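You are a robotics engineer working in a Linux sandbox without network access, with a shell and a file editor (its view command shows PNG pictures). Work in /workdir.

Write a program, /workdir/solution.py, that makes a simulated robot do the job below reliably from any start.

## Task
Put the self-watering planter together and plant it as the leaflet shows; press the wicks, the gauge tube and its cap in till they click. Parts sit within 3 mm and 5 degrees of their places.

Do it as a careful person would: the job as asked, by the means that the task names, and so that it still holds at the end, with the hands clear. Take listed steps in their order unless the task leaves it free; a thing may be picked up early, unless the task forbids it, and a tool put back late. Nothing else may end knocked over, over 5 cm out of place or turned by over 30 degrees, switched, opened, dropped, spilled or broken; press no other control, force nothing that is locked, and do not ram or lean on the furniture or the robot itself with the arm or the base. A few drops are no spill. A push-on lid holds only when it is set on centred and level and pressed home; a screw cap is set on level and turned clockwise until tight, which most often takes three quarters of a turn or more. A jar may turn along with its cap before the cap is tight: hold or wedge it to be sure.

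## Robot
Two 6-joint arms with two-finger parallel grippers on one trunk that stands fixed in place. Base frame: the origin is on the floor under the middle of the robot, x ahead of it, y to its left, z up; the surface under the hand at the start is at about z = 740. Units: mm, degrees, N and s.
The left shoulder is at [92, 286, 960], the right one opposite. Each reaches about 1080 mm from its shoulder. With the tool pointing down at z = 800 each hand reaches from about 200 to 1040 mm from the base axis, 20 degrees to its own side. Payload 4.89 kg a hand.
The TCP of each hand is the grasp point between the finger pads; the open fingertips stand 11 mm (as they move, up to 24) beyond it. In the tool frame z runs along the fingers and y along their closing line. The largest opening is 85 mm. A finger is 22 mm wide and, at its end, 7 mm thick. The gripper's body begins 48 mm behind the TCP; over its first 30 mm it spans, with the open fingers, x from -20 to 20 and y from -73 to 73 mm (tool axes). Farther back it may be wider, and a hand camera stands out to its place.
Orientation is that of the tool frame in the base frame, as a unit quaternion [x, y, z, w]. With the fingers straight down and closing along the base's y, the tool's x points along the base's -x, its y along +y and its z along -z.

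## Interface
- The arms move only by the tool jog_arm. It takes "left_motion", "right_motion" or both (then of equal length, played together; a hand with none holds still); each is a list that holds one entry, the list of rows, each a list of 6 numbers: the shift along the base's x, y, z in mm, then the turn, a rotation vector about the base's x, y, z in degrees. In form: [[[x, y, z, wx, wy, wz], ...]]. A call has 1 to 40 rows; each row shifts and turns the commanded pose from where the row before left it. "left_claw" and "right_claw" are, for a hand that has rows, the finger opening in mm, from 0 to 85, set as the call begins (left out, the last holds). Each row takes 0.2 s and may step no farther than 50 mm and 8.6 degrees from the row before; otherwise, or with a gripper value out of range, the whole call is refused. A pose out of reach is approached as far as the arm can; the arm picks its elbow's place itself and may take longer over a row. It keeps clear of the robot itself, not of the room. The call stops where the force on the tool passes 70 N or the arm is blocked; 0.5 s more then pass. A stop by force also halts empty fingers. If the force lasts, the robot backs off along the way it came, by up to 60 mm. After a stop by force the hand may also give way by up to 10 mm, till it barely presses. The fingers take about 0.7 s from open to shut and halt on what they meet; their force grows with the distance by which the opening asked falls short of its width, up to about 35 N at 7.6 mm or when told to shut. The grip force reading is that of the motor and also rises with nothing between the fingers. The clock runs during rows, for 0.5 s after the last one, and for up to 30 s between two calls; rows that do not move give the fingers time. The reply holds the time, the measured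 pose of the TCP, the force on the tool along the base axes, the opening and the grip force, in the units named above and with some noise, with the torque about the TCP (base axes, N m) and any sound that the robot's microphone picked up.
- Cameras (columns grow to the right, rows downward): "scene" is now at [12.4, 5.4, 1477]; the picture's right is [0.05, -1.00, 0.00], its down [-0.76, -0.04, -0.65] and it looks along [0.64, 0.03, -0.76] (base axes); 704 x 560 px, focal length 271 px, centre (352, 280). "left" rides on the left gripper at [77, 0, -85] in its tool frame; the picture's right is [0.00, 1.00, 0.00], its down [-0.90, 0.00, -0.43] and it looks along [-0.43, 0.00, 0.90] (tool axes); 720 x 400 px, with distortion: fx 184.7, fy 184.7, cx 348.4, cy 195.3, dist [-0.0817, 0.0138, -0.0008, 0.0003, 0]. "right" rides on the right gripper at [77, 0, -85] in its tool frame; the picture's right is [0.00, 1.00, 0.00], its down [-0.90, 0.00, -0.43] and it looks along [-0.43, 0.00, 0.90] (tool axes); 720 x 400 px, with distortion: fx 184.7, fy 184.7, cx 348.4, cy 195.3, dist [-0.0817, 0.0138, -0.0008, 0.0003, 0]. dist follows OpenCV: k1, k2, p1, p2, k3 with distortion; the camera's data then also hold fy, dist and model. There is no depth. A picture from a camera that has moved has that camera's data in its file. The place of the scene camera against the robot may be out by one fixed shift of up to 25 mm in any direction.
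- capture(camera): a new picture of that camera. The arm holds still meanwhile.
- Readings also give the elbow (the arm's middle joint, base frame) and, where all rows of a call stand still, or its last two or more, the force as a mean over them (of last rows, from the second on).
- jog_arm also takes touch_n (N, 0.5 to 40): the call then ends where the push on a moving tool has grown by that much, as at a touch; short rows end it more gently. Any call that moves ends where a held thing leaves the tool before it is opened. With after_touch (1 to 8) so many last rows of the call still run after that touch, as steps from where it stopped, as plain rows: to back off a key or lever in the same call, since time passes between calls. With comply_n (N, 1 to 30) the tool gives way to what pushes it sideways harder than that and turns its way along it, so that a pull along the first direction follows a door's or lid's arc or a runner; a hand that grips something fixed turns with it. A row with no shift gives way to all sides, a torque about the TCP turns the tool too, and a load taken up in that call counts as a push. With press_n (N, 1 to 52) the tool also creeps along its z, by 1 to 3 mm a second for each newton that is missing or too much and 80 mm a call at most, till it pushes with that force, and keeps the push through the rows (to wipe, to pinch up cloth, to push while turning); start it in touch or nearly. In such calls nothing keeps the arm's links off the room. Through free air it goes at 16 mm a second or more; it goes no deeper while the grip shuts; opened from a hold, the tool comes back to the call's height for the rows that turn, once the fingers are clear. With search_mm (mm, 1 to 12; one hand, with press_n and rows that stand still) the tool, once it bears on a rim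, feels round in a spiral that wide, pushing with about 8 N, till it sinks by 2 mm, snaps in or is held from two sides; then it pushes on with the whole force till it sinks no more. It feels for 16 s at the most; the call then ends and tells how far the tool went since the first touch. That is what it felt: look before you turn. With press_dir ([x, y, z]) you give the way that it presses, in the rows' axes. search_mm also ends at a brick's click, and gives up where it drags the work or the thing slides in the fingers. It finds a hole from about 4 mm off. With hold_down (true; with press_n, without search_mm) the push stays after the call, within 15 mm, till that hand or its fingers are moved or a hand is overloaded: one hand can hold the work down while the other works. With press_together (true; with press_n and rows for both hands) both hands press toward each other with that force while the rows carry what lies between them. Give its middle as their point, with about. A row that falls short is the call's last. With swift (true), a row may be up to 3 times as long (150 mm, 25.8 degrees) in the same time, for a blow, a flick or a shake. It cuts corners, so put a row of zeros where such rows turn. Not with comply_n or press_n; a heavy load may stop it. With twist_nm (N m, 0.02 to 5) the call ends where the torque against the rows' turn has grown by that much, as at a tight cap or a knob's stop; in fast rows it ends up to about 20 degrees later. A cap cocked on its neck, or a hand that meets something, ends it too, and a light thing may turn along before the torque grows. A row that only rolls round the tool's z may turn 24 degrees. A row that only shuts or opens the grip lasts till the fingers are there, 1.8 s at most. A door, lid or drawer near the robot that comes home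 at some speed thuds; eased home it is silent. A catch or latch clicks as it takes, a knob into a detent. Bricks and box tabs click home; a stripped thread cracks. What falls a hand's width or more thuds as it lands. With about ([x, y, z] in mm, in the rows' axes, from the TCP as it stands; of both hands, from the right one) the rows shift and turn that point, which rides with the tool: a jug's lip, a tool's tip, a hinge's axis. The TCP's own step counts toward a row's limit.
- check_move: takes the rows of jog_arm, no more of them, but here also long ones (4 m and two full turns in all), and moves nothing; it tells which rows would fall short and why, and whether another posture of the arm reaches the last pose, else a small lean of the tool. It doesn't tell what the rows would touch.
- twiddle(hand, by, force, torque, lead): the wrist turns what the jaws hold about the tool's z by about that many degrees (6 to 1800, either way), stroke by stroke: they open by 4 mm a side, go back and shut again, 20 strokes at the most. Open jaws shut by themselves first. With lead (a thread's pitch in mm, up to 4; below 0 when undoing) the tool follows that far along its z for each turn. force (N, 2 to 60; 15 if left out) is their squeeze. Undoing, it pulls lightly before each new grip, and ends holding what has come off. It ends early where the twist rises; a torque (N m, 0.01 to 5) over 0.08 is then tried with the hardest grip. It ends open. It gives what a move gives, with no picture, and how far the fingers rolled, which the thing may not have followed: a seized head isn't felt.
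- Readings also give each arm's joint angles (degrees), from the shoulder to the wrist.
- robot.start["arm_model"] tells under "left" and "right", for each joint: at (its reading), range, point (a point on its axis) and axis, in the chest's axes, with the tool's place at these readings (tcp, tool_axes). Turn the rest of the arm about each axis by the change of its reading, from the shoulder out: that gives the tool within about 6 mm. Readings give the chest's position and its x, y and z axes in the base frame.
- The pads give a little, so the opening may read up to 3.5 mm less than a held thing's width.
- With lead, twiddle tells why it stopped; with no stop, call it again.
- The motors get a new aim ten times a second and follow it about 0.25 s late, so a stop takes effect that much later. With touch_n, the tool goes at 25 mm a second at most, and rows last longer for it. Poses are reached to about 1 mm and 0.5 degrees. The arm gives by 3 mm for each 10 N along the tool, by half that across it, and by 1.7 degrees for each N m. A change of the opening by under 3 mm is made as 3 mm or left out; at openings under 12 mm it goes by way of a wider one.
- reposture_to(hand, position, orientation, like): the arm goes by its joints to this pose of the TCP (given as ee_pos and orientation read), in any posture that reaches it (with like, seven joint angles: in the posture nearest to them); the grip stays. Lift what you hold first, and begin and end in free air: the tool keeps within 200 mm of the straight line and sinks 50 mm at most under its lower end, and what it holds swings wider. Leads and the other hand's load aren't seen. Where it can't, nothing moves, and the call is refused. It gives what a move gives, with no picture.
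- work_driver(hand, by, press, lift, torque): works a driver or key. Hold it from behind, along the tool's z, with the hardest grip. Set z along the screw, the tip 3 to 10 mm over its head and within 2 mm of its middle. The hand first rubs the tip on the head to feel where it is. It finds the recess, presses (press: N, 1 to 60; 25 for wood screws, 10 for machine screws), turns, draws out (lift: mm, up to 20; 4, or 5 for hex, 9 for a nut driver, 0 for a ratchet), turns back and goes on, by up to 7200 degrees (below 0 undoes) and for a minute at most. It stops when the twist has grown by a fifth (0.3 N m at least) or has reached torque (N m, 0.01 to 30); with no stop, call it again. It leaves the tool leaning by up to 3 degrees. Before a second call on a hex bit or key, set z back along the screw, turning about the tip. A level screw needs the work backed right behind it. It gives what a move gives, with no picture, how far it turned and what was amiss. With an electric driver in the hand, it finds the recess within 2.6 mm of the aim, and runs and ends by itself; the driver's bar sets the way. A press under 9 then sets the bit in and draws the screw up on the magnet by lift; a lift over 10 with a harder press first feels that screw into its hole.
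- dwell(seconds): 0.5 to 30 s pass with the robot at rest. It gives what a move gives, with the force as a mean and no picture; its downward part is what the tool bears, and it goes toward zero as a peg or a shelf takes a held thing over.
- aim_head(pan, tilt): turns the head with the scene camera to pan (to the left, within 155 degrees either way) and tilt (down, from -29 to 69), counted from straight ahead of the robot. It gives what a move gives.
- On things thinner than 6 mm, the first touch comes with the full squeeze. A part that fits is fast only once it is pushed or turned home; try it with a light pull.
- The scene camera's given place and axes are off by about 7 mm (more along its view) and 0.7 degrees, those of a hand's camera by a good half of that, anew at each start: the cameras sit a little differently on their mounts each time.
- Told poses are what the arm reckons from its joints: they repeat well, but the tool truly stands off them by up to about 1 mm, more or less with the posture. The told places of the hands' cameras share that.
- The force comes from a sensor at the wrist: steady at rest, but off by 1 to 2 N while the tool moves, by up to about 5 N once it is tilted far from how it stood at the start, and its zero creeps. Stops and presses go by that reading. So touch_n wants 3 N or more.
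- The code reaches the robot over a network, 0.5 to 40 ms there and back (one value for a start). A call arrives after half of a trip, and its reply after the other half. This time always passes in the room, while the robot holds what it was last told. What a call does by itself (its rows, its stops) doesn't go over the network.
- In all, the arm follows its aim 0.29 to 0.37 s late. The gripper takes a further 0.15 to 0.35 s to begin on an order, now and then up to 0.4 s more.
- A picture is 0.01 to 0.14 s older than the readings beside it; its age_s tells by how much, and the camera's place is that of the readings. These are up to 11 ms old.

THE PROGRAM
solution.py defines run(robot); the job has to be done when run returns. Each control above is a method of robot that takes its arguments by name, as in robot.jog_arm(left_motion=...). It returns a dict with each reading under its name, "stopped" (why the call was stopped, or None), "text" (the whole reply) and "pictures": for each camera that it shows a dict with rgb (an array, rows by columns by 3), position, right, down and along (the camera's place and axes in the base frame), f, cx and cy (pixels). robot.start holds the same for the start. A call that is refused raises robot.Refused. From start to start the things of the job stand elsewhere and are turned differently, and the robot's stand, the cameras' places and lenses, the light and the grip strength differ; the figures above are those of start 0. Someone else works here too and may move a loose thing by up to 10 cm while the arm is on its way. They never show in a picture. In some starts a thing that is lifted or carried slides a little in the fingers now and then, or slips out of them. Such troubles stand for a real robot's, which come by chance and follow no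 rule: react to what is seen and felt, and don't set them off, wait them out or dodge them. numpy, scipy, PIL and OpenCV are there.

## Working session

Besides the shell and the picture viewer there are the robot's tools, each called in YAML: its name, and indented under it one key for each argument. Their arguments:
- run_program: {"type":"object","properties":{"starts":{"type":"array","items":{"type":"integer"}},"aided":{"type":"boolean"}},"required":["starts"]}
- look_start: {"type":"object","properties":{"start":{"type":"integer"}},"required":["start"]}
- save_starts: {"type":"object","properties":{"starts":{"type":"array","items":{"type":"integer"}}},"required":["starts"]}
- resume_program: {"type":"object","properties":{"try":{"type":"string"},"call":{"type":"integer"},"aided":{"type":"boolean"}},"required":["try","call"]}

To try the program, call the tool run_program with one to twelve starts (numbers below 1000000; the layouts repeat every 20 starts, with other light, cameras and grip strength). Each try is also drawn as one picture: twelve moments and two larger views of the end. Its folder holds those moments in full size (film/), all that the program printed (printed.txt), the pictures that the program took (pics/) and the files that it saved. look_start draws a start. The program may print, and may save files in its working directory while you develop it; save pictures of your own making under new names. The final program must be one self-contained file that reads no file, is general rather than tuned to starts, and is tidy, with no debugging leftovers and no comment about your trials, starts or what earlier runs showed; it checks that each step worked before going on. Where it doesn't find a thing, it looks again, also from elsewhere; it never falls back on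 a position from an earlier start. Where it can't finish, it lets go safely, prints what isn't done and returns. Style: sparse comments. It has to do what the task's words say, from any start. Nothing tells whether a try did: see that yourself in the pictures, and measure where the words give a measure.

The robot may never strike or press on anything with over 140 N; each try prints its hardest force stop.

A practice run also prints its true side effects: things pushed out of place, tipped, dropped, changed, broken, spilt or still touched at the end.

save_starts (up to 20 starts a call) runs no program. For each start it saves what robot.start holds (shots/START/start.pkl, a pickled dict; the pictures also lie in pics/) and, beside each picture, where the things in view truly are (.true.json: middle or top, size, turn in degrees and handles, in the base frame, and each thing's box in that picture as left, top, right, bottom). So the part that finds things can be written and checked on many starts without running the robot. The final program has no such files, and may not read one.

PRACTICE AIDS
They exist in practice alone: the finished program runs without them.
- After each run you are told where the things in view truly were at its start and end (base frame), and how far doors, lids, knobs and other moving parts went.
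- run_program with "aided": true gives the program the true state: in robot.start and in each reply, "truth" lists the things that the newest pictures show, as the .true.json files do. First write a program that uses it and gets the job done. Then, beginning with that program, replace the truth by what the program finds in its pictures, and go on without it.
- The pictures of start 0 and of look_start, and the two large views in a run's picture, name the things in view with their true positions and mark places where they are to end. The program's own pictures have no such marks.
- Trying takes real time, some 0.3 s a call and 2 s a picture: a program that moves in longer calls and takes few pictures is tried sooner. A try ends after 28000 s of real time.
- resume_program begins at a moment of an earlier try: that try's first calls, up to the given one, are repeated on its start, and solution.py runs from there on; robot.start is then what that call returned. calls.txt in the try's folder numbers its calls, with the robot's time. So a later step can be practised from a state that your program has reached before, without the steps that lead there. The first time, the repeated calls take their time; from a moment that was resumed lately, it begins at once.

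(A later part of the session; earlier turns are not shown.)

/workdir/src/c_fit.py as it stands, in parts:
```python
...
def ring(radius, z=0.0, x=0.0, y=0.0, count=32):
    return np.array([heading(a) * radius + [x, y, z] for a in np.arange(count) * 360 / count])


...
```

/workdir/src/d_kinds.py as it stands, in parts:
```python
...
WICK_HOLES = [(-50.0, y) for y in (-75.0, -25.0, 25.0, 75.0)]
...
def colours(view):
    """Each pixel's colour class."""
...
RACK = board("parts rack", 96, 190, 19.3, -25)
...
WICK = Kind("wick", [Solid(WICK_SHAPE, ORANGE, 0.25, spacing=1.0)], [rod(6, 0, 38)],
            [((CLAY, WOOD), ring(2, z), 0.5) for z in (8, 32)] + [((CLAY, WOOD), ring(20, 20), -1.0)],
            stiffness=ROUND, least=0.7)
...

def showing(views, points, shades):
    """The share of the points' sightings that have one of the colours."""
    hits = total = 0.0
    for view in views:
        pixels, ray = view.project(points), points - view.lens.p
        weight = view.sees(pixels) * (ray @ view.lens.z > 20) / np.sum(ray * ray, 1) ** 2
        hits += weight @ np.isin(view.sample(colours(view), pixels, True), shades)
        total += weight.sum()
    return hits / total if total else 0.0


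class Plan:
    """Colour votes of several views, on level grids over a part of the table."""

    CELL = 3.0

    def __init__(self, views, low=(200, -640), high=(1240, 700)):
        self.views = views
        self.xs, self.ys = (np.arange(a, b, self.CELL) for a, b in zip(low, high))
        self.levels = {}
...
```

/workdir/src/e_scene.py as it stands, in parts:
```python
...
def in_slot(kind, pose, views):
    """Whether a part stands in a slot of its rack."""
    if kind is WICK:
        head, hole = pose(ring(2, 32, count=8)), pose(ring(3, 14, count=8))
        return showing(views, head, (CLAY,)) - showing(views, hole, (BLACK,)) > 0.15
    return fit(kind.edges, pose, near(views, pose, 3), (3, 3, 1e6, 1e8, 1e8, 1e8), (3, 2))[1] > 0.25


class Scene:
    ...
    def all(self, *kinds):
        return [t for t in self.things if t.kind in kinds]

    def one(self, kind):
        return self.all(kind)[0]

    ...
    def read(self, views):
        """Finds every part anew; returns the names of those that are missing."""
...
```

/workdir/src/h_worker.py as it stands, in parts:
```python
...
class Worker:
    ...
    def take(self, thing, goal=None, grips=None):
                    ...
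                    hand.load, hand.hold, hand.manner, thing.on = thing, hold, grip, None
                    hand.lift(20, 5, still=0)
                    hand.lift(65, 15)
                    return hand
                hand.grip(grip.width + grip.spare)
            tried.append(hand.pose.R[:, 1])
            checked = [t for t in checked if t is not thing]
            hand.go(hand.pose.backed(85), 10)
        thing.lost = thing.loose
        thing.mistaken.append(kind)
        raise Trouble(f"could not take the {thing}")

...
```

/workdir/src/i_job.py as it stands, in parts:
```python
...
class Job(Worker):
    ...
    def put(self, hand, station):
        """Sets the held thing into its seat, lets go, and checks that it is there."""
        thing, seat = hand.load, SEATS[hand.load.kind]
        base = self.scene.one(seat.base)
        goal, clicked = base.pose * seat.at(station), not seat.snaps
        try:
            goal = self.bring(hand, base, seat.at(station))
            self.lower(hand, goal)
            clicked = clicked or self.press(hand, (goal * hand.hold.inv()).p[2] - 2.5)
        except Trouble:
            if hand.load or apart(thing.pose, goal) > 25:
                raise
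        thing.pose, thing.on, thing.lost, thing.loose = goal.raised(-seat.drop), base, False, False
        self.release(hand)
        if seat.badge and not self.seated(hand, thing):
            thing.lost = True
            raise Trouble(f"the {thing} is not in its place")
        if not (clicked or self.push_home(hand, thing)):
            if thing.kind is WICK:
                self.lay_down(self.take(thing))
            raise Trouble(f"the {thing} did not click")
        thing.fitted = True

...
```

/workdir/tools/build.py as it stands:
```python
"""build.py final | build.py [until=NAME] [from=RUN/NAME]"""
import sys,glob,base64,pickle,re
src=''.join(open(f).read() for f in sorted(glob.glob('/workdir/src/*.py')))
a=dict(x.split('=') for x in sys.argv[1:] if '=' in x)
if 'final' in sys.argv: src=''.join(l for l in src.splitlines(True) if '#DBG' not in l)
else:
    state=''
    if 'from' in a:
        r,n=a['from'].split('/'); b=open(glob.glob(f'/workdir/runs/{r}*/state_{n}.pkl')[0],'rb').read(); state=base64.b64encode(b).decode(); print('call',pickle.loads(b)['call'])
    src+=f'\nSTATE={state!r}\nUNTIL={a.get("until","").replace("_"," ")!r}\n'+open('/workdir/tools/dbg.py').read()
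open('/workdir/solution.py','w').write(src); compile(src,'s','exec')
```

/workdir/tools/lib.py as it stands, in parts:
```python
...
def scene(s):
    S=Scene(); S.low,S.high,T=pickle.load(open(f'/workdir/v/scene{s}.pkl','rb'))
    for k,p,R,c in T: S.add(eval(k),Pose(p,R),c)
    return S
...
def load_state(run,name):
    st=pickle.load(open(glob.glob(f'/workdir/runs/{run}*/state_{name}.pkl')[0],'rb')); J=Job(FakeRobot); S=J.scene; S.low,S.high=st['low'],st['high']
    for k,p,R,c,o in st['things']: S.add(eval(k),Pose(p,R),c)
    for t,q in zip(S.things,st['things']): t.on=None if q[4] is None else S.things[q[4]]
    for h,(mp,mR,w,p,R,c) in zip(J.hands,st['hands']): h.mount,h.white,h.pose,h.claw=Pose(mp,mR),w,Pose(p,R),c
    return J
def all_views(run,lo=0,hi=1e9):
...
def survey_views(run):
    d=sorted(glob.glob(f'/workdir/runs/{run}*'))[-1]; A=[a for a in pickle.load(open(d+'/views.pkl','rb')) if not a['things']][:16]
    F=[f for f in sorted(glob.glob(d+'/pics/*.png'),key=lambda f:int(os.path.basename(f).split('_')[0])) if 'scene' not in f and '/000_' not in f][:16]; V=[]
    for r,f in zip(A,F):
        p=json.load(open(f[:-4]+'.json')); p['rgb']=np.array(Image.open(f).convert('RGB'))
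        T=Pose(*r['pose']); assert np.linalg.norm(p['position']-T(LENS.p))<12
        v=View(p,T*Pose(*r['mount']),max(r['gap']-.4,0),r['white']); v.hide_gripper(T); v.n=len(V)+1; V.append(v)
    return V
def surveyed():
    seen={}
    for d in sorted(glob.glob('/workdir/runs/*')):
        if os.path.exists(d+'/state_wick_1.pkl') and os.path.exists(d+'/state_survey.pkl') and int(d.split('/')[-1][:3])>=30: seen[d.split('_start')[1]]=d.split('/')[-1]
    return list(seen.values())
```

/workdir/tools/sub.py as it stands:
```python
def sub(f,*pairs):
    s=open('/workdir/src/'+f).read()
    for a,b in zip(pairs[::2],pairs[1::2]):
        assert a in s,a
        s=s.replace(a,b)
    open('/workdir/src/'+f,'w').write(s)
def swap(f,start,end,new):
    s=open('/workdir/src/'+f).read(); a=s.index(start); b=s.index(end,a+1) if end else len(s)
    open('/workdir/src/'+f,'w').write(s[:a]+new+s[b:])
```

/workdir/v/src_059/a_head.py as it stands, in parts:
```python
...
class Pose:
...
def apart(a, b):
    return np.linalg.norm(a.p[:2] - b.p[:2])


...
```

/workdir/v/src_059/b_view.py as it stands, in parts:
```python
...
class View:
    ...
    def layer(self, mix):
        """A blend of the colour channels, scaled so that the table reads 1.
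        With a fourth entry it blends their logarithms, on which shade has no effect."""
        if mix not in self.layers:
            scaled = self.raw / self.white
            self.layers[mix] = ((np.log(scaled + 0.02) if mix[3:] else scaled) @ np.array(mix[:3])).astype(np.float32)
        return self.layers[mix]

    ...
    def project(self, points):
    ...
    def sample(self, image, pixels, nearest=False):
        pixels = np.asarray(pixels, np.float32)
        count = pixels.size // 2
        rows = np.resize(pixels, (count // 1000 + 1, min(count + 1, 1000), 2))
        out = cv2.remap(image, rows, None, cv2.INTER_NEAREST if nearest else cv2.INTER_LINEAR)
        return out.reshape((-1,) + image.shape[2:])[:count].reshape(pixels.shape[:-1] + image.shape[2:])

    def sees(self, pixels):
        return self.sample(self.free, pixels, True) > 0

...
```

```bash
cd /workdir && export OMP_NUM_THREADS=1 && cat > /tmp/e2.py <<'E'
exec(open('tools/sub.py').read())
swap('d_kinds.py','def showing(','class Plan:','''def average(views, points, read):
    """The mean of what read(view, pixels) gives for the points; near views count most."""
    total = weights = 0.0
    for view in views:
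        pixels, ray = view.project(points), points - view.lens.p
        weight = view.sees(pixels) * (ray @ view.lens.z > 20) / np.sum(ray * ray, 1) ** 2
        total += weight @ read(view, pixels)
        weights += weight.sum()
    return total / weights if weights else 0.0


def showing(views, points, shades):
    """The share of the points' sightings that have one of the colours."""
    return average(views, points, lambda view, pixels: np.isin(view.sample(colours(view), pixels, True), shades))


''')
sub('e_scene.py','''        head, hole = pose(ring(2, 32, count=8)), pose(ring(3, 14, count=8))
        return showing(views, head, (CLAY,)) - showing(views, hole, (BLACK,)) > 0.15
''','''        hole, wood = (average(views, pose(ring(r, 14)), lambda v, pixels: v.sample(v.layer((1, 0, 0)), pixels))
                      for r in (2, 12))
        return hole > 0.72 * wood
''')
sub('h_worker.py','        thing.lost = thing.loose\n','        thing.lost = True\n')
E
python /tmp/e2.py; cat > /tmp/t6.py <<'E'
exec(open('tools/lib.py').read())
A={True:[],False:[]}
for run in surveyed():
    V=survey_views(run); J=load_state(run,'wick_1'); rack=J.scene.one(RACK)
    for i,(x,y) in enumerate(WICK_HOLES):
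        pose=rack.pose*Pose([x,y,5]); has=any(apart(t.pose,pose)<5 for t in J.scene.all(WICK)) and not(run=='062_start162' and i==1)
        hole, wood = (average(V, pose(ring(r, 14)), lambda v, pixels: v.sample(v.layer((1, 0, 0)), pixels)) for r in (2, 12))
        A[has].append(hole/wood)
for k in A: print(k,len(A[k]),np.percentile(A[k],[0,5,50,95,100]))
for run in ('062_start160','062_start166','062_start162'):
    V=list(all_views(run,45,52)); rack=[t for t in V[0].things if t.kind is RACK][0]
    print([round(np.divide(*[average(V, rack.pose(ring(r, 19,x,y)), lambda v, pixels: v.sample(v.layer((1, 0, 0)), pixels)) for r in (2, 12)]),2) for x,y in WICK_HOLES])
E
python /tmp/t6.py
```

```text
True 42 [0.88 0.9  1.01 1.11 1.14]
False 126 [0.31 0.35 0.41 0.49 0.53]
[np.float64(0.96), np.float64(0.4), np.float64(0.36), np.float64(0.32)]
[np.float64(1.02), np.float64(0.41), np.float64(0.36), np.float64(0.33)]
[np.float64(1.0), np.float64(0.38), np.float64(0.35), np.float64(0.29)]
```

```bash
cd /workdir && python tools/build.py && rm -rf v/src_063 && cp -r src v/src_063 && df -h /workdir | tail -1
```

```text
/dev/vda        252G  6.2G   76G   8% /
```

run_program:
  starts: [162,163,164,167,169,170,171,173,174,175,177,179]
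  aided: true

```text
start 162: the program ran to its end; ended at 1364 s after 729 calls; force stops 0; side effects: none; picture: runs/063_start162/film.png
truly, at the start (base frame, mm): stoneware trough middle [607.0, 91.0, 777.0], turned 94.0 degrees; planter deck middle [751.0, 78.0, 752.0], turned -89.0 degrees; gauge float middle [775.0, 395.0, 799.0], turned 180.0 degrees; mesh basket middle [534.0, 453.0, 762.0], turned 122.0 degrees; green shamrock seedling middle [526.0, -162.0, 790.0], turned 152.0 degrees; green plant label middle [727.0, -241.0, 769.0], turned -111.0 degrees; mesh basket middle [513.0, 356.0, 762.0], turned 34.0 degrees; pink cyclamen seedling middle [565.0, -292.0, 792.0], turned 80.0 degrees; pink plant label middle [768.0, -257.0, 769.0], turned -111.0 degrees; mesh basket middle [657.0, 357.0, 762.0], turned -174.0 degrees; purple shamrock seedling middle [622.0, -218.0, 790.0], turned 46.0 degrees; purple plant label middle [797.0, -182.0, 769.0], turned -111.0 degrees; mesh basket middle [645.0, 449.0, 762.0], turned 164.0 degrees; white cyclamen seedling middle [959.0, -249.0, 792.0], turned 180.0 degrees; white plant label middle [756.0, -167.0, 769.0], turned -111.0 degrees; clay wick middle [825.0, 470.0, 764.0], turned 180.0 degrees
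truly, at the end (base frame, mm): stoneware trough middle [606.0, 91.0, 777.0], turned 94.0 degrees; planter deck middle [606.0, 90.0, 818.0], turned 94.0 degrees; gauge float middle [583.0, 239.0, 802.0], turned 169.0 degrees; mesh basket middle [605.0, -48.0, 805.0], turned 91.0 degrees; green shamrock seedling middle [604.0, -48.0, 837.0], turned 166.0 degrees; green plant label middle [656.0, -44.0, 839.0], turned 94.0 degrees; mesh basket middle [593.0, 99.0, 805.0], turned -116.0 degrees; pink cyclamen seedling middle [600.0, 25.0, 839.0], turned 110.0 degrees; pink plant label middle [651.0, 30.0, 839.0], turned 94.0 degrees; mesh basket middle [588.0, 172.0, 805.0], turned -128.0 degrees; purple shamrock seedling middle [591.0, 100.0, 837.0], turned 91.0 degrees; purple plant label middle [644.0, 104.0, 839.0], turned 95.0 degrees; mesh basket middle [599.0, 25.0, 805.0], turned -170.0 degrees; white cyclamen seedling middle [587.0, 173.0, 839.0], turned 166.0 degrees; white plant label middle [639.0, 177.0, 839.0], turned 94.0 degrees; clay wick middle [588.0, 173.0, 767.0], turned -102.0 degrees
Trouble: no way to take the wick.

start 163: the program ran to its end; ended at 1324 s after 737 calls; force stops 0; side effects: none; picture: runs/063_start163/film.png
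truly, at the start (base frame, mm): stoneware trough middle [470.0, -12.0, 777.0], turned -133.0 degrees; planter deck middle [737.0, 20.0, 752.0], turned -90.0 degrees; gauge float middle [730.0, 357.0, 799.0], turned -176.0 degrees; mesh basket middle [508.0, 369.0, 762.0], turned 35.0 degrees; green shamrock seedling middle [508.0, -336.0, 790.0], turned 78.0 degrees; green plant label middle [675.0, -363.0, 769.0], turned -97.0 degrees; mesh basket middle [856.0, 373.0, 762.0], turned -2.0 degrees; pink cyclamen seedling middle [486.0, -246.0, 792.0], turned -126.0 degrees; pink plant label middle [719.0, -369.0, 769.0], turned -97.0 degrees; mesh basket middle [627.0, 239.0, 762.0], turned 17.0 degrees; purple shamrock seedling middle [593.0, -304.0, 790.0], turned 163.0 degrees; purple plant label middle [729.0, -289.0, 769.0], turned -97.0 degrees; mesh basket middle [519.0, 242.0, 762.0], turned 60.0 degrees; white cyclamen seedling middle [859.0, -269.0, 792.0], turned 25.0 degrees; white plant label middle [685.0, -284.0, 769.0], turned -97.0 degrees; clay wick middle [775.0, 435.0, 764.0], turned -176.0 degrees
truly, at the end (base frame, mm): stoneware trough middle [470.0, -12.0, 777.0], turned -133.0 degrees; planter deck middle [469.0, -12.0, 818.0], turned -133.0 degrees; gauge float middle [376.0, -130.0, 802.0], turned 145.0 degrees; mesh basket middle [521.0, 25.0, 805.0], turned 20.0 degrees; green shamrock seedling middle [572.0, 79.0, 837.0], turned 125.0 degrees; green plant label middle [535.0, 116.0, 839.0], turned -133.0 degrees; mesh basket middle [573.0, 80.0, 805.0], turned -17.0 degrees; pink cyclamen seedling middle [522.0, 24.0, 839.0], turned 27.0 degrees; pink plant label middle [484.0, 62.0, 839.0], turned -133.0 degrees; mesh basket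 middle [471.0, -28.0, 805.0], turned 16.0 degrees; purple shamrock seedling middle [471.0, -29.0, 837.0], turned -167.0 degrees; purple plant label middle [434.0, 8.0, 839.0], turned -133.0 degrees; mesh basket middle [420.0, -83.0, 805.0], turned 60.0 degrees; white cyclamen seedling middle [421.0, -83.0, 839.0], turned 85.0 degrees; white plant label middle [382.0, -47.0, 839.0], turned -133.0 degrees; clay wick middle [421.0, -81.0, 767.0], turned -71.0 degrees

start 164: the program ran to its end; ended at 1404 s after 761 calls; force stops 0; side effects: none; picture: runs/063_start164/film.png
truly, at the start (base frame, mm): stoneware trough middle [464.0, 146.0, 777.0], turned 179.0 degrees; planter deck middle [462.0, -90.0, 752.0], turned 1.0 degrees; gauge float middle [721.0, 353.0, 799.0], turned 179.0 degrees; mesh basket middle [872.0, 419.0, 762.0], turned -109.0 degrees; green shamrock seedling middle [677.0, -277.0, 790.0], turned 55.0 degrees; green plant label middle [786.0, -336.0, 769.0], turned -104.0 degrees; mesh basket middle [703.0, -10.0, 762.0], turned 0.0 degrees; pink cyclamen seedling middle [584.0, -208.0, 792.0], turned 152.0 degrees; pink plant label middle [828.0, -346.0, 769.0], turned -104.0 degrees; mesh basket middle [417.0, 277.0, 762.0], turned 0.0 degrees; purple shamrock seedling middle [600.0, -318.0, 790.0], turned -128.0 degrees; purple plant label middle [848.0, -269.0, 769.0], turned -104.0 degrees; mesh basket middle [639.0, 314.0, 762.0], turned -174.0 degrees; white cyclamen seedling middle [422.0, -271.0, 792.0], turned 10.0 degrees; white plant label middle [805.0, -258.0, 769.0], turned -104.0 degrees; clay wick middle [773.0, 428.0, 764.0], turned 179.0 degrees
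truly, at the end (base frame, mm): stoneware trough middle [464.0, 146.0, 777.0], turned 179.0 degrees; planter deck middle [464.0, 146.0, 818.0], turned 179.0 degrees; gauge float middle [314.0, 135.0, 802.0], turned 149.0 degrees; mesh basket middle [603.0, 132.0, 805.0], turned 175.0 degrees; green shamrock seedling middle [603.0, 132.0, 837.0], turned 86.0 degrees; green plant label middle [603.0, 185.0, 839.0], turned 179.0 degrees; mesh basket middle [455.0, 133.0, 805.0], turned 31.0 degrees; pink cyclamen seedling middle [526.0, 133.0, 839.0], turned -146.0 degrees; pink plant label middle [529.0, 185.0, 839.0], turned 180.0 degrees; mesh basket middle [380.0, 134.0, 805.0], turned -46.0 degrees; purple shamrock seedling middle [455.0, 133.0, 837.0], turned -83.0 degrees; purple plant label middle [454.0, 186.0, 839.0], turned 179.0 degrees; mesh basket middle [527.0, 132.0, 805.0], turned 141.0 degrees; white cyclamen seedling middle [378.0, 136.0, 839.0], turned 149.0 degrees; white plant label middle [381.0, 186.0, 839.0], turned 180.0 degrees; clay wick middle [380.0, 134.0, 767.0], turned 63.0 degrees

start 167: the program ran to its end; ended at 1323 s after 691 calls; force stops 0; side effects: none; picture: runs/063_start167/film.png
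truly, at the start (base frame, mm): stoneware trough middle [651.0, 45.0, 777.0], turned -87.0 degrees; planter deck middle [787.0, 70.0, 752.0], turned -90.0 degrees; gauge float middle [720.0, 408.0, 799.0], turned 177.0 degrees; mesh basket middle [497.0, 236.0, 762.0], turned 172.0 degrees; green shamrock seedling middle [547.0, -326.0, 790.0], turned 88.0 degrees; green plant label middle [774.0, -284.0, 769.0], turned -92.0 degrees; mesh basket middle [588.0, 369.0, 762.0], turned 114.0 degrees; pink cyclamen seedling middle [480.0, 27.0, 792.0], turned -95.0 degrees; pink plant label middle [818.0, -285.0, 769.0], turned -92.0 degrees; mesh basket middle [468.0, 135.0, 762.0], turned -17.0 degrees; purple shamrock seedling middle [467.0, -130.0, 790.0], turned -131.0 degrees; purple plant label middle [821.0, -205.0, 769.0], turned -92.0 degrees; mesh basket middle [386.0, 320.0, 762.0], turned 61.0 degrees; white cyclamen seedling middle [714.0, -297.0, 792.0], turned -179.0 degrees; white plant label middle [777.0, -204.0, 769.0], turned -92.0 degrees; clay wick middle [774.0, 480.0, 764.0], turned 177.0 degrees
truly, at the end (base frame, mm): stoneware trough middle [651.0, 45.0, 777.0], turned -87.0 degrees; planter deck middle [651.0, 46.0, 818.0], turned -87.0 degrees; mesh basket middle [663.0, 35.0, 805.0], turned -148.0 degrees; green shamrock seedling middle [656.0, 185.0, 837.0], turned 115.0 degrees; green plant label middle [604.0, 182.0, 839.0], turned -87.0 degrees; mesh basket middle [656.0, 184.0, 805.0], turned 83.0 degrees; pink cyclamen seedling middle [658.0, 109.0, 839.0], turned -94.0 degrees; pink plant label middle [607.0, 107.0, 839.0], turned -87.0 degrees; mesh basket middle [660.0, 109.0, 805.0], turned 43.0 degrees; purple shamrock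 seedling middle [664.0, 36.0, 837.0], turned -72.0 degrees; purple plant label middle [611.0, 33.0, 839.0], turned -87.0 degrees; mesh basket middle [668.0, -38.0, 805.0], turned 111.0 degrees; white cyclamen seedling middle [668.0, -38.0, 839.0], turned -165.0 degrees; white plant label middle [616.0, -40.0, 839.0], turned -87.0 degrees; clay wick middle [663.0, 36.0, 767.0], turned -12.0 degrees; clay wick middle [667.0, -38.0, 767.0], turned 22.0 degrees

start 169: the program ran to its end; ended at 1354 s after 781 calls; force stops 0; side effects: none; picture: runs/063_start169/film.png
truly, at the start (base frame, mm): stoneware trough middle [595.0, 20.0, 777.0], turned -90.0 degrees; planter deck middle [732.0, 3.0, 752.0], turned -90.0 degrees; gauge float middle [725.0, 345.0, 799.0], turned 180.0 degrees; mesh basket middle [449.0, 178.0, 762.0], turned -43.0 degrees; green shamrock seedling middle [488.0, -50.0, 790.0], turned 102.0 degrees; green plant label middle [673.0, -324.0, 769.0], turned -116.0 degrees; mesh basket middle [506.0, 336.0, 762.0], turned -12.0 degrees; pink cyclamen seedling middle [417.0, -200.0, 792.0], turned -110.0 degrees; pink plant label middle [712.0, -344.0, 769.0], turned -116.0 degrees; mesh basket middle [868.0, 343.0, 762.0], turned 11.0 degrees; purple shamrock seedling middle [497.0, -312.0, 790.0], turned 66.0 degrees; purple plant label middle [748.0, -272.0, 769.0], turned -116.0 degrees; mesh basket middle [640.0, 397.0, 762.0], turned 150.0 degrees; white cyclamen seedling middle [862.0, -307.0, 792.0], turned 111.0 degrees; white plant label middle [708.0, -252.0, 769.0], turned -116.0 degrees; clay wick middle [775.0, 420.0, 764.0], turned 180.0 degrees
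truly, at the end (base frame, mm): stoneware trough middle [595.0, 20.0, 777.0], turned -90.0 degrees; planter deck middle [595.0, 20.0, 818.0], turned -90.0 degrees; gauge float middle [606.0, -131.0, 802.0], turned 143.0 degrees; mesh basket middle [607.0, 9.0, 805.0], turned -72.0 degrees; green shamrock seedling middle [608.0, 158.0, 837.0], turned 102.0 degrees; green plant label middle [555.0, 158.0, 839.0], turned -90.0 degrees; mesh basket middle [607.0, -65.0, 805.0], turned -57.0 degrees; pink cyclamen seedling middle [609.0, 83.0, 839.0], turned -49.0 degrees; pink plant label middle [555.0, 84.0, 839.0], turned -90.0 degrees; mesh basket middle [608.0, 158.0, 805.0], turned -4.0 degrees; purple shamrock seedling middle [605.0, 10.0, 837.0], turned 111.0 degrees; purple plant label middle [555.0, 10.0, 839.0], turned -90.0 degrees; mesh basket middle [608.0, 83.0, 805.0], turned 90.0 degrees; white cyclamen seedling middle [608.0, -64.0, 839.0], turned 157.0 degrees; white plant label middle [555.0, -65.0, 839.0], turned -90.0 degrees; clay wick middle [607.0, 84.0, 767.0], turned 0.0 degrees

start 170: the program ran to its end; ended at 1285 s after 700 calls; force stops 0; side effects: none; picture: runs/063_start170/film.png
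truly, at the start (base frame, mm): stoneware trough middle [594.0, -62.0, 777.0], turned 94.0 degrees; planter deck middle [737.0, 20.0, 752.0], turned -90.0 degrees; gauge float middle [690.0, 359.0, 799.0], turned 175.0 degrees; mesh basket middle [556.0, 296.0, 762.0], turned -179.0 degrees; green shamrock seedling middle [482.0, -13.0, 790.0], turned 162.0 degrees; green plant label middle [749.0, -367.0, 769.0], turned -75.0 degrees; mesh basket middle [461.0, 355.0, 762.0], turned -74.0 degrees; pink cyclamen seedling middle [473.0, -291.0, 792.0], turned 83.0 degrees; pink plant label middle [791.0, -356.0, 769.0], turned -75.0 degrees; mesh basket middle [434.0, 86.0, 762.0], turned 47.0 degrees; purple shamrock seedling middle [382.0, -311.0, 790.0], turned -77.0 degrees; purple plant label middle [771.0, -279.0, 769.0], turned -75.0 degrees; mesh basket middle [554.0, 189.0, 762.0], turned 78.0 degrees; white cyclamen seedling middle [445.0, -96.0, 792.0], turned -79.0 degrees; white plant label middle [729.0, -290.0, 769.0], turned -75.0 degrees; clay wick middle [746.0, 429.0, 764.0], turned 175.0 degrees
truly, at the end (base frame, mm): stoneware trough middle [594.0, -62.0, 777.0], turned 94.0 degrees; planter deck middle [594.0, -62.0, 818.0], turned 94.0 degrees; gauge float middle [570.0, 86.0, 802.0], turned 153.0 degrees; mesh basket middle [582.0, -53.0, 805.0], turned -134.0 degrees; green shamrock seedling middle [592.0, -200.0, 837.0], turned 147.0 degrees; green plant label middle [644.0, -197.0, 839.0], turned 94.0 degrees; mesh basket middle [593.0, -201.0, 805.0], turned -104.0 degrees; pink cyclamen seedling middle [588.0, -128.0, 839.0], turned -7.0 degrees; pink plant label middle [639.0, -123.0, 839.0], turned 94.0 degrees; mesh basket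 middle [587.0, -127.0, 805.0], turned 47.0 degrees; purple shamrock seedling middle [582.0, -53.0, 837.0], turned -48.0 degrees; purple plant label middle [633.0, -49.0, 839.0], turned 94.0 degrees; mesh basket middle [575.0, 21.0, 805.0], turned 153.0 degrees; white cyclamen seedling middle [573.0, 20.0, 839.0], turned -79.0 degrees; white plant label middle [628.0, 25.0, 839.0], turned 94.0 degrees; clay wick middle [575.0, 21.0, 767.0], turned 16.0 degrees

start 171: the program ran to its end; ended at 1339 s after 729 calls; force stops 0; side effects: none; picture: runs/063_start171/film.png
truly, at the start (base frame, mm): stoneware trough middle [595.0, 20.0, 777.0], turned -90.0 degrees; planter deck middle [737.0, 20.0, 752.0], turned -90.0 degrees; gauge float middle [727.0, 355.0, 799.0], turned 178.0 degrees; mesh basket middle [483.0, 143.0, 762.0], turned -157.0 degrees; green shamrock seedling middle [458.0, -301.0, 790.0], turned -170.0 degrees; green plant label middle [749.0, -365.0, 769.0], turned -90.0 degrees; mesh basket middle [477.0, 303.0, 762.0], turned -74.0 degrees; pink cyclamen seedling middle [579.0, -255.0, 792.0], turned -52.0 degrees; pink plant label middle [793.0, -366.0, 769.0], turned -90.0 degrees; mesh basket middle [903.0, 315.0, 762.0], turned -107.0 degrees; purple shamrock seedling middle [607.0, -347.0, 790.0], turned -86.0 degrees; purple plant label middle [793.0, -286.0, 769.0], turned -90.0 degrees; mesh basket middle [576.0, 374.0, 762.0], turned 178.0 degrees; white cyclamen seedling middle [472.0, -213.0, 792.0], turned 85.0 degrees; white plant label middle [749.0, -285.0, 769.0], turned -90.0 degrees; clay wick middle [779.0, 428.0, 764.0], turned 178.0 degrees
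truly, at the end (base frame, mm): stoneware trough middle [595.0, 20.0, 777.0], turned -90.0 degrees; planter deck middle [595.0, 19.0, 818.0], turned -90.0 degrees; gauge float middle [606.0, -130.0, 802.0], turned 141.0 degrees; mesh basket middle [608.0, -65.0, 805.0], turned 173.0 degrees; green shamrock seedling middle [607.0, 157.0, 837.0], turned -170.0 degrees; green plant label middle [556.0, 157.0, 839.0], turned -89.0 degrees; mesh basket middle [607.0, 9.0, 805.0], turned -119.0 degrees; pink cyclamen seedling middle [605.0, 83.0, 839.0], turned -49.0 degrees; pink plant label middle [555.0, 83.0, 839.0], turned -95.0 degrees; mesh basket middle [608.0, 158.0, 805.0], turned -121.0 degrees; purple shamrock seedling middle [607.0, 10.0, 837.0], turned -41.0 degrees; purple plant label middle [555.0, 10.0, 839.0], turned -90.0 degrees; mesh basket middle [607.0, 84.0, 805.0], turned 120.0 degrees; white cyclamen seedling middle [610.0, -63.0, 839.0], turned 125.0 degrees; white plant label middle [556.0, -65.0, 839.0], turned -90.0 degrees; clay wick middle [607.0, -64.0, 767.0], turned 1.0 degrees
Trouble: the purple label slipped out of the fingers.

start 173: the program ran to its end; ended at 1603 s after 918 calls; force stops 0; side effects: none; picture: runs/063_start173/film.png
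truly, at the start (base frame, mm): stoneware trough middle [645.0, 20.0, 777.0], turned -90.0 degrees; planter deck middle [779.0, -5.0, 752.0], turned -88.0 degrees; gauge float middle [775.0, 345.0, 799.0], turned 180.0 degrees; mesh basket middle [522.0, -76.0, 762.0], turned -11.0 degrees; green shamrock seedling middle [1009.0, -320.0, 790.0], turned 101.0 degrees; green plant label middle [771.0, -377.0, 769.0], turned -75.0 degrees; mesh basket middle [520.0, 288.0, 762.0], turned -131.0 degrees; pink cyclamen seedling middle [504.0, -200.0, 792.0], turned 60.0 degrees; pink plant label middle [813.0, -366.0, 769.0], turned -75.0 degrees; mesh basket middle [534.0, 186.0, 762.0], turned -149.0 degrees; purple shamrock seedling middle [408.0, -80.0, 790.0], turned -140.0 degrees; purple plant label middle [792.0, -288.0, 769.0], turned -75.0 degrees; mesh basket middle [614.0, 400.0, 762.0], turned -48.0 degrees; white cyclamen seedling middle [517.0, -324.0, 792.0], turned -77.0 degrees; white plant label middle [750.0, -300.0, 769.0], turned -75.0 degrees; clay wick middle [825.0, 420.0, 764.0], turned 180.0 degrees
truly, at the end (base frame, mm): stoneware trough middle [645.0, 20.0, 777.0], turned -90.0 degrees; planter deck middle [646.0, 20.0, 818.0], turned -90.0 degrees; gauge float middle [656.0, -130.0, 802.0], turned 150.0 degrees; mesh basket middle [659.0, 11.0, 805.0], turned 4.0 degrees; green shamrock seedling middle [657.0, 158.0, 837.0], turned 131.0 degrees; green plant label middle [606.0, 158.0, 839.0], turned -91.0 degrees; mesh basket middle [657.0, -63.0, 805.0], turned -177.0 degrees; pink cyclamen seedling middle [656.0, 83.0, 839.0], turned 177.0 degrees; pink plant label middle [606.0, 83.0, 839.0], turned -90.0 degrees; mesh basket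 middle [658.0, 84.0, 805.0], turned -179.0 degrees; purple shamrock seedling middle [658.0, 8.0, 837.0], turned -161.0 degrees; purple plant label middle [605.0, 10.0, 839.0], turned -90.0 degrees; mesh basket middle [658.0, 158.0, 805.0], turned -78.0 degrees; white cyclamen seedling middle [658.0, -64.0, 839.0], turned -37.0 degrees; white plant label middle [606.0, -64.0, 839.0], turned -90.0 degrees; clay wick middle [657.0, -64.0, 767.0], turned 1.0 degrees
Trouble: the purple seedling slipped out of the fingers.
Trouble: the purple seedling slipped out of the fingers.

start 174: the program ran to its end; ended at 1435 s after 785 calls; force stops 0; side effects: none; picture: runs/063_start174/film.png
truly, at the start (base frame, mm): stoneware trough middle [678.0, 32.0, 777.0], turned 92.0 degrees; planter deck middle [841.0, 35.0, 752.0], turned -91.0 degrees; gauge float middle [817.0, 398.0, 799.0], turned -176.0 degrees; mesh basket middle [619.0, 280.0, 762.0], turned 106.0 degrees; green shamrock seedling middle [722.0, -298.0, 790.0], turned -160.0 degrees; green plant label middle [823.0, -328.0, 769.0], turned -85.0 degrees; mesh basket middle [576.0, 383.0, 762.0], turned -26.0 degrees; pink cyclamen seedling middle [505.0, -62.0, 792.0], turned 71.0 degrees; pink plant label middle [867.0, -324.0, 769.0], turned -85.0 degrees; mesh basket middle [707.0, 305.0, 762.0], turned -6.0 degrees; purple shamrock seedling middle [1000.0, -172.0, 790.0], turned -158.0 degrees; purple plant label middle [860.0, -244.0, 769.0], turned -85.0 degrees; mesh basket middle [684.0, 419.0, 762.0], turned -124.0 degrees; white cyclamen seedling middle [739.0, -221.0, 792.0], turned 54.0 degrees; white plant label middle [816.0, -248.0, 769.0], turned -85.0 degrees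; clay wick middle [862.0, 477.0, 764.0], turned -176.0 degrees
truly, at the end (base frame, mm): stoneware trough middle [678.0, 32.0, 777.0], turned 92.0 degrees; planter deck middle [677.0, 32.0, 818.0], turned 92.0 degrees; gauge float middle [661.0, 181.0, 802.0], turned 159.0 degrees; mesh basket middle [667.0, -32.0, 805.0], turned -180.0 degrees; green shamrock seedling middle [669.0, -108.0, 837.0], turned -176.0 degrees; green plant label middle [722.0, -105.0, 839.0], turned 92.0 degrees; mesh basket middle [671.0, -107.0, 805.0], turned -71.0 degrees; pink cyclamen seedling middle [668.0, -31.0, 839.0], turned 56.0 degrees; pink plant label middle [720.0, -31.0, 839.0], turned 92.0 degrees; mesh basket middle [665.0, 42.0, 805.0], turned 39.0 degrees; purple shamrock seedling middle [663.0, 40.0, 837.0], turned 127.0 degrees; purple plant label middle [717.0, 42.0, 839.0], turned 92.0 degrees; mesh basket middle [662.0, 115.0, 805.0], turned 156.0 degrees; white cyclamen seedling middle [664.0, 116.0, 839.0], turned 24.0 degrees; white plant label middle [715.0, 117.0, 839.0], turned 92.0 degrees; gauge tube middle [661.0, 181.0, 806.0], turned 154.0 degrees
Trouble: the basket slipped out of the fingers.

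start 175: the program ran to its end; ended at 1447 s after 807 calls; force stops 0; side effects: none; picture: runs/063_start175/film.png
truly, at the start (base frame, mm): stoneware trough middle [703.0, 51.0, 777.0], turned -93.0 degrees; planter deck middle [845.0, 58.0, 752.0], turned -89.0 degrees; gauge float middle [825.0, 395.0, 799.0], turned 180.0 degrees; mesh basket middle [561.0, 203.0, 762.0], turned 33.0 degrees; green shamrock seedling middle [761.0, -208.0, 790.0], turned 115.0 degrees; green plant label middle [844.0, -291.0, 769.0], turned -106.0 degrees; mesh basket middle [528.0, 378.0, 762.0], turned -143.0 degrees; pink cyclamen seedling middle [529.0, -6.0, 792.0], turned -178.0 degrees; pink plant label middle [886.0, -303.0, 769.0], turned -106.0 degrees; mesh basket middle [698.0, 348.0, 762.0], turned -177.0 degrees; purple shamrock seedling middle [536.0, -202.0, 790.0], turned -60.0 degrees; purple plant label middle [908.0, -226.0, 769.0], turned -106.0 degrees; mesh basket middle [664.0, 453.0, 762.0], turned -173.0 degrees; white cyclamen seedling middle [629.0, -246.0, 792.0], turned 177.0 degrees; white plant label middle [866.0, -214.0, 769.0], turned -106.0 degrees; clay wick middle [875.0, 470.0, 764.0], turned 180.0 degrees
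truly, at the end (base frame, mm): stoneware trough middle [703.0, 51.0, 777.0], turned -93.0 degrees; planter deck middle [703.0, 51.0, 818.0], turned -93.0 degrees; gauge float middle [706.0, -101.0, 802.0], turned 143.0 degrees; mesh basket middle [715.0, 40.0, 805.0], turned 2.0 degrees; green shamrock seedling middle [723.0, 187.0, 837.0], turned 146.0 degrees; green plant label middle [672.0, 191.0, 839.0], turned -93.0 degrees; mesh basket middle [718.0, 114.0, 805.0], turned 157.0 degrees; pink cyclamen seedling middle [716.0, 115.0, 839.0], turned -179.0 degrees; pink plant label middle [667.0, 117.0, 839.0], turned -94.0 degrees; mesh basket middle [710.0, -34.0, 805.0], turned -177.0 degrees; purple shamrock seedling middle [715.0, 41.0, 837.0], turned -31.0 degrees; purple plant label middle [663.0, 43.0, 839.0], turned -93.0 degrees; mesh basket middle [724.0, 188.0, 805.0], turned 157.0 degrees; white cyclamen seedling middle [709.0, -33.0, 839.0], turned 178.0 degrees; white plant label middle [659.0, -31.0, 839.0], turned -93.0 degrees; clay wick middle [710.0, -34.0, 767.0], turned -8.0 degrees

start 177: the program ran to its end; ended at 1283 s after 692 calls; force stops 0; side effects: none; picture: runs/063_start177/film.png
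truly, at the start (base frame, mm): stoneware trough middle [602.0, 22.0, 777.0], turned -87.0 degrees; planter deck middle [737.0, 20.0, 752.0], turned -90.0 degrees; gauge float middle [715.0, 355.0, 799.0], turned 177.0 degrees; mesh basket middle [432.0, 65.0, 762.0], turned -22.0 degrees; green shamrock seedling middle [352.0, -237.0, 790.0], turned 116.0 degrees; green plant label middle [816.0, -346.0, 769.0], turned -58.0 degrees; mesh basket middle [409.0, 308.0, 762.0], turned -155.0 degrees; pink cyclamen seedling middle [466.0, -232.0, 792.0], turned 125.0 degrees; pink plant label middle [853.0, -323.0, 769.0], turned -58.0 degrees; mesh basket middle [630.0, 324.0, 762.0], turned 163.0 degrees; purple shamrock seedling middle [432.0, -72.0, 790.0], turned -60.0 degrees; purple plant label middle [811.0, -255.0, 769.0], turned -58.0 degrees; mesh basket middle [537.0, 281.0, 762.0], turned 12.0 degrees; white cyclamen seedling middle [602.0, -231.0, 792.0], turned 0.0 degrees; white plant label middle [774.0, -278.0, 769.0], turned -58.0 degrees; clay wick middle [769.0, 428.0, 764.0], turned 177.0 degrees
truly, at the end (base frame, mm): stoneware trough middle [602.0, 22.0, 777.0], turned -87.0 degrees; planter deck middle [602.0, 22.0, 818.0], turned -87.0 degrees; gauge float middle [621.0, -128.0, 802.0], turned 139.0 degrees; mesh basket middle [615.0, 12.0, 805.0], turned -22.0 degrees; green shamrock seedling middle [609.0, 161.0, 837.0], turned 132.0 degrees; green plant label middle [555.0, 157.0, 839.0], turned -87.0 degrees; mesh basket middle [610.0, 87.0, 805.0], turned -111.0 degrees; pink cyclamen seedling middle [609.0, 89.0, 839.0], turned -176.0 degrees; pink plant label middle [559.0, 83.0, 839.0], turned -87.0 degrees; mesh basket middle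 [608.0, 160.0, 805.0], turned 148.0 degrees; purple shamrock seedling middle [616.0, 12.0, 837.0], turned -45.0 degrees; purple plant label middle [562.0, 10.0, 839.0], turned -87.0 degrees; mesh basket middle [617.0, -62.0, 805.0], turned -123.0 degrees; white cyclamen seedling middle [617.0, -62.0, 839.0], turned -33.0 degrees; white plant label middle [566.0, -64.0, 839.0], turned -87.0 degrees; clay wick middle [614.0, 12.0, 767.0], turned 1.0 degrees

start 179: the program ran to its end; ended at 1384 s after 800 calls; force stops 0; side effects: none; picture: runs/063_start179/film.png
truly, at the start (base frame, mm): stoneware trough middle [576.0, -40.0, 777.0], turned -174.0 degrees; planter deck middle [837.0, 70.0, 752.0], turned -90.0 degrees; gauge float middle [825.0, 395.0, 799.0], turned 180.0 degrees; mesh basket middle [693.0, 251.0, 762.0], turned -162.0 degrees; green shamrock seedling middle [737.0, -161.0, 790.0], turned 120.0 degrees; green plant label middle [841.0, -281.0, 769.0], turned -96.0 degrees; mesh basket middle [672.0, 132.0, 762.0], turned 74.0 degrees; pink cyclamen seedling middle [523.0, -192.0, 792.0], turned 125.0 degrees; pink plant label middle [885.0, -286.0, 769.0], turned -96.0 degrees; mesh basket middle [451.0, 239.0, 762.0], turned 148.0 degrees; purple shamrock seedling middle [1025.0, -262.0, 790.0], turned -93.0 degrees; purple plant label middle [893.0, -206.0, 769.0], turned -96.0 degrees; mesh basket middle [972.0, 367.0, 762.0], turned 120.0 degrees; white cyclamen seedling middle [490.0, -287.0, 792.0], turned 27.0 degrees; white plant label middle [849.0, -202.0, 769.0], turned -96.0 degrees; clay wick middle [875.0, 470.0, 764.0], turned 180.0 degrees
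truly, at the end (base frame, mm): stoneware trough middle [576.0, -40.0, 777.0], turned -174.0 degrees; planter deck middle [576.0, -40.0, 818.0], turned -174.0 degrees; gauge float middle [427.0, -67.0, 802.0], turned 127.0 degrees; mesh basket middle [493.0, -60.0, 805.0], turned 153.0 degrees; green shamrock seedling middle [714.0, -38.0, 837.0], turned 120.0 degrees; green plant label middle [709.0, 14.0, 839.0], turned -174.0 degrees; mesh basket middle [641.0, -46.0, 805.0], turned 43.0 degrees; pink cyclamen seedling middle [640.0, -47.0, 839.0], turned -10.0 degrees; pink plant label middle [635.0, 5.0, 839.0], turned -174.0 degrees; mesh basket middle [567.0, -53.0, 805.0], turned 103.0 degrees; purple shamrock seedling middle [568.0, -52.0, 837.0], turned -63.0 degrees; purple plant label middle [562.0, -1.0, 839.0], turned -174.0 degrees; mesh basket middle [715.0, -39.0, 805.0], turned 60.0 degrees; white cyclamen seedling middle [491.0, -59.0, 839.0], turned 164.0 degrees; white plant label middle [488.0, -9.0, 839.0], turned -174.0 degrees; clay wick middle [493.0, -61.0, 767.0], turned 90.0 degrees
```

```bash
cd /workdir && export OMP_NUM_THREADS=1 && ls runs | grep -c ^063 && grep -v '^[0-9]* ~' runs/063_start171/log.txt | sed -n '/== pink label/,/== white label/p' | cut -c1-130; cat > /tmp/t4.py <<'E'
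exec(open('tools/lib.py').read())
last=None
for v in all_views('063_start171',600):
    x=[(q['centre'],q['tilt'],q['yaw']) for q in (v.truth or []) if 'pink' in q['name'] and 'label' in q['name']]
    if x and x!=last: print(v.n,x); last=x
E
python /tmp/t4.py
```

```text
12
655 == pink label
655 take pink label [792.5 -365.6 747.0] right score 10.41 yaw [0.0 0.0 -0.0] 89.77
657   see label rack q 0.81 by [0.7 -0.0 -0.0] 0.00
659   see label rack q 0.79 by [0.0 -0.1 -0.0] -0.05
661   gap 3.80 force [0.6 0.5 -0.3]
663 bring pink label score 10.68 [0.0 -0.2 0.0] 89.85
665    T held pink label [0.6 0.1 -4.0] tilt 1 yaw -0.21
665   held pink label q 0.66 [-0.0 0.3 -0.0] [-0.0 -0.1 0.0] gap 3.80
665   see trough q 0.87 by [0.3 -0.1 -0.0] 0.09
667    T held pink label [-0.1 -0.4 -4.0] tilt 1 yaw -0.22
667   held pink label q 0.98 [0.0 -0.2 0.0] [0.0 0.1 -0.0] gap 3.80
667   see trough q 0.84 by [-0.1 -0.0 -0.0] 0.03
669   over [-0.1 0.2 15.5] [-0.3 0.0 0.1] [0.6 0.3 -0.7]
670    ! stopped in row 12 (right hand): the held thing left the tool; the commanded pose is now the measured one stopped in row 1
674 == purple label
674 take purple label [793.6 -285.8 747.0] right score 10.36 yaw [0.0 0.0 -0.0] 89.72
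676   see label rack q 0.71 by [-0.3 0.3 -0.0] -0.04
678   see label rack q 0.58 by [0.2 0.2 -0.0] -0.04
680   gap 3.80 force [0.4 0.4 -0.3]
681    ! stopped in row 5 (right hand): the held thing left the tool; the commanded pose is now the measured one stopped in row 5 
681 TROUBLE the purple label slipped out of the fingers
689 back in its slot purple label
689 take purple label [793.5 -285.3 747.0] right score 10.36 yaw [0.0 -0.0 0.0] 89.64
691   see label rack q 0.65 by [-0.2 -0.2 -0.0] 0.01
693   see label rack q 0.57 by [-0.3 0.1 -0.0] -0.07
695   gap 3.80 force [0.5 0.5 -0.5]
697 bring purple label score 10.50 [-0.1 0.1 0.0] 90.02
699   held purple label q 0.31 [-0.1 0.3 0.0] [-0.0 -0.2 0.0] gap 3.80
699   see trough q 0.87 by [-0.2 -0.0 -0.0] 0.02
701   held purple label q 0.57 [-0.1 0.1 0.0] [0.0 -0.2 0.0] gap 3.80
701   see trough q 0.79 by [-0.1 0.0 -0.0] -0.07
703   over [0.2 -0.1 15.2] [-0.1 -0.1 -0.4] [0.6 0.5 -0.8]
704   lower [0.4 -0.2 -2.0] 0.20 [0.2 0.5 -0.3]
708 == white label
621 [([793.0, -366.0, 769.0], 0, -90.0)]
665 [([545.0, 113.0, 924.0], 1, -90.0)]
667 [([555.0, 83.0, 879.0], 1, -90.0)]
674 [([555.0, 83.0, 839.0], 0, -94.0)]
727 [([555.0, 83.0, 839.0], 0, -95.0)]
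```

```bash
cd /workdir && export OMP_NUM_THREADS=1 && cat tools/acc2.py | head -30; python tools/acc2.py 063 2>&1 | tail -22
```

```text
"""acc2.py RUNPREFIX..: vector offsets in the trough frame"""
import sys,glob,pickle,numpy as np
OFF={'green':(0,0),'pink':(1,-1),'purple':(0,1.4),'white':(.7,-.7)}
def R(a): a=np.radians(a); return np.array([[np.cos(a),-np.sin(a)],[np.sin(a),np.cos(a)]])
A={}
for pre in sys.argv[1:]:
  for d in sorted(glob.glob(f'/workdir/runs/{pre}*')):
    try: V=pickle.load(open(d+'/views.pkl','rb'))
    except Exception: continue
    last={}; B={}
    for v in V:
        T=v.get('truth') or []
        if isinstance(T,dict): T=T['things']
        for q in T: last[q['name']]=q
        for q in T:
            if 'basket' in q['name'] and abs(q['centre'][2]-805)<3 and 'stoneware trough' in last:
                tr=last['stoneware trough']; p=R(-tr['yaw'])@(np.array(q['centre'][:2])-tr['centre'][:2]); B[int(round((p[0]+138)/74))]=np.array(q['centre'][:2])
    if 'stoneware trough' not in last: continue
    tr=last['stoneware trough']
    mine=[t for t in V[-1]['things'] if t[0]=='TROUGH'][0]; yaw=np.degrees(np.arctan2(mine[2][1,0],mine[2][0,0]))
    loc=lambda c:R(-yaw)@(np.array(c[:2])-(np.array(tr['centre'][:2])+mine[1][:2])/2)
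    dk=[q for n,q in last.items() if 'deck' in n]
    s=f" dy {((yaw-tr['yaw']+180)%360-180):+.1f} dp {np.round(mine[1][:2]-tr['centre'][:2],1)} deck {np.round(loc(dk[0]['centre']),1)}"
    for i,c in enumerate(OFF):
        q=[q for n,q in last.items() if n.startswith(c) and 'seedling' in n]
        if q and abs(q[0]['centre'][2]-838)<6 and i in B:
            q=q[0]; e=loc(np.array(q['centre'][:2])-R(q['yaw'])@OFF[c])-[-138+74*i,12]; b=loc(B[i])-[-138+74*i,12]
            s+=f" | {c[:2]} {e[0]:+.1f},{e[1]:+.1f} b {b[0]:+.1f},{b[1]:+.1f}"; A.setdefault(c,[]).append(np.r_[e,b])
    print(d[-11:],s)
for c,a in A.items(): a=np.array(a); print(c,len(a),'mean',a.mean(0).round(1),'sd',a.std(0).round(1),'max',np.hypot(a[:,0],a[:,1]).max().round(1))
63_start162  dy +0.4 dp [ 0.  -0.3] deck [-0.8  0.1] | gr -0.3,+0.6 b -0.3,-0.4 | pi -2.4,-0.3 b -1.1,+0.0 | pu +0.2,+0.9 b -0.9,+0.4 | wh -1.5,+0.2 b -1.7,-0.2
63_start163  dy -0.0 dp [-0.   0.4] deck [ 0.8 -0.6] | gr +2.0,+0.6 b +0.6,+0.6 | pi +2.9,+0.3 b +2.3,+0.1 | pu +1.1,-0.7 b +1.1,-0.2 | wh +2.4,+0.7 b +2.1,+0.1
63_start164  dy +0.5 dp [0.6 0. ] deck [0.3 0. ] | gr -0.8,+0.9 b -0.8,+0.9 | pi +0.8,+0.8 b +1.2,+1.5 | pu +0.6,+1.3 b -0.8,+1.1 | wh +2.0,-0.3 b +0.2,+0.7
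63_start167  dy +0.1 dp [ 0.4 -0.3] deck [-1.2 -0.1] | gr -1.7,+0.3 b -0.7,+0.3 | pi -0.6,-0.6 b +0.4,+0.2 | pu -0.1,-1.0 b +0.5,-0.7 | wh +0.2,+1.1 b -0.4,+0.3
63_start169  dy -0.1 dp [-0.4  0. ] deck [0.  0.2] | gr +0.0,+1.0 b +0.0,+1.0 | pi -0.4,+2.2 b +1.0,+1.1 | pu -0.5,-0.5 b +1.0,+0.2 | wh +0.9,+1.6 b +1.0,+0.3
63_start170  dy +0.3 dp [-0.4 -0.3] deck [ 0.1 -0.2] | gr +0.7,+0.2 b -0.4,-0.7 | pi -0.1,-0.5 b -0.2,-0.3 | pu -0.9,+0.2 b -0.0,-0.9 | wh +0.2,+1.9 b +0.3,+0.5
63_start171  dy -0.1 dp [-0.2  0.1] deck [1.  0.1] | gr +1.0,-0.1 b +0.0,+0.9 | pi -0.4,-1.9 b +0.0,+0.0 | pu +1.1,-0.8 b +1.0,+0.1 | wh -0.0,+3.0 b +1.0,+1.2
63_start173  dy -0.0 dp [-0.1  0. ] deck [0. 1.] | gr +0.0,-0.0 b +0.0,+1.0 | pi +2.1,-0.1 b +0.0,+1.0 | pu +0.7,+0.6 b -1.0,+2.0 | wh -1.0,+0.9 b -1.0,+0.1
63_start174  dy -0.2 dp [ 0.2 -1.2] deck [0.6 1.1] | gr -1.0,+1.5 b -0.1,-0.6 | pi +1.7,+1.4 b +1.0,+1.1 | pu -0.1,+1.7 b +1.0,+0.8 | wh +1.4,+0.4 b +0.1,+1.5
63_start175  dy -0.3 dp [-0.3  0. ] deck [-0.   0.1] | gr +1.1,+0.3 b +0.0,+1.2 | pi +0.3,-1.5 b +0.2,-0.5 | pu +0.5,+0.0 b +0.3,+0.7 | wh +0.2,-0.4 b +0.5,-0.0
63_start177  dy -0.1 dp [-0.1 -0.2] deck [-0.1  0.1] | gr -0.6,+2.2 b +0.4,+1.2 | pi -1.7,-0.5 b -0.6,-0.6 | pu +1.6,+0.5 b +0.6,+0.5 | wh -0.4,-1.4 b +0.6,-1.3
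63_start179  dy -0.4 dp [ 0.1 -0.4] deck [ 0.  -0.2] | gr +0.5,-0.8 b -0.4,+0.3 | pi +1.7,-0.2 b -0.1,+0.1 | pu +0.5,-0.5 b +0.3,-0.1 | wh +2.1,-0.6 b +0.6,-0.3
green 12 mean [ 0.1  0.6 -0.1  0.5] sd [1.  0.7 0.4 0.7] max 2.3
pink 12 mean [ 0.3 -0.1  0.3  0.3] sd [1.5 1.1 0.9 0.7] max 2.9
purple 12 mean [0.4 0.1 0.3 0.3] sd [0.7 0.8 0.7 0.8] max 1.7
white 12 mean [0.5 0.6 0.3 0.2] sd [1.2 1.2 0.9 0.7] max 3.0
```

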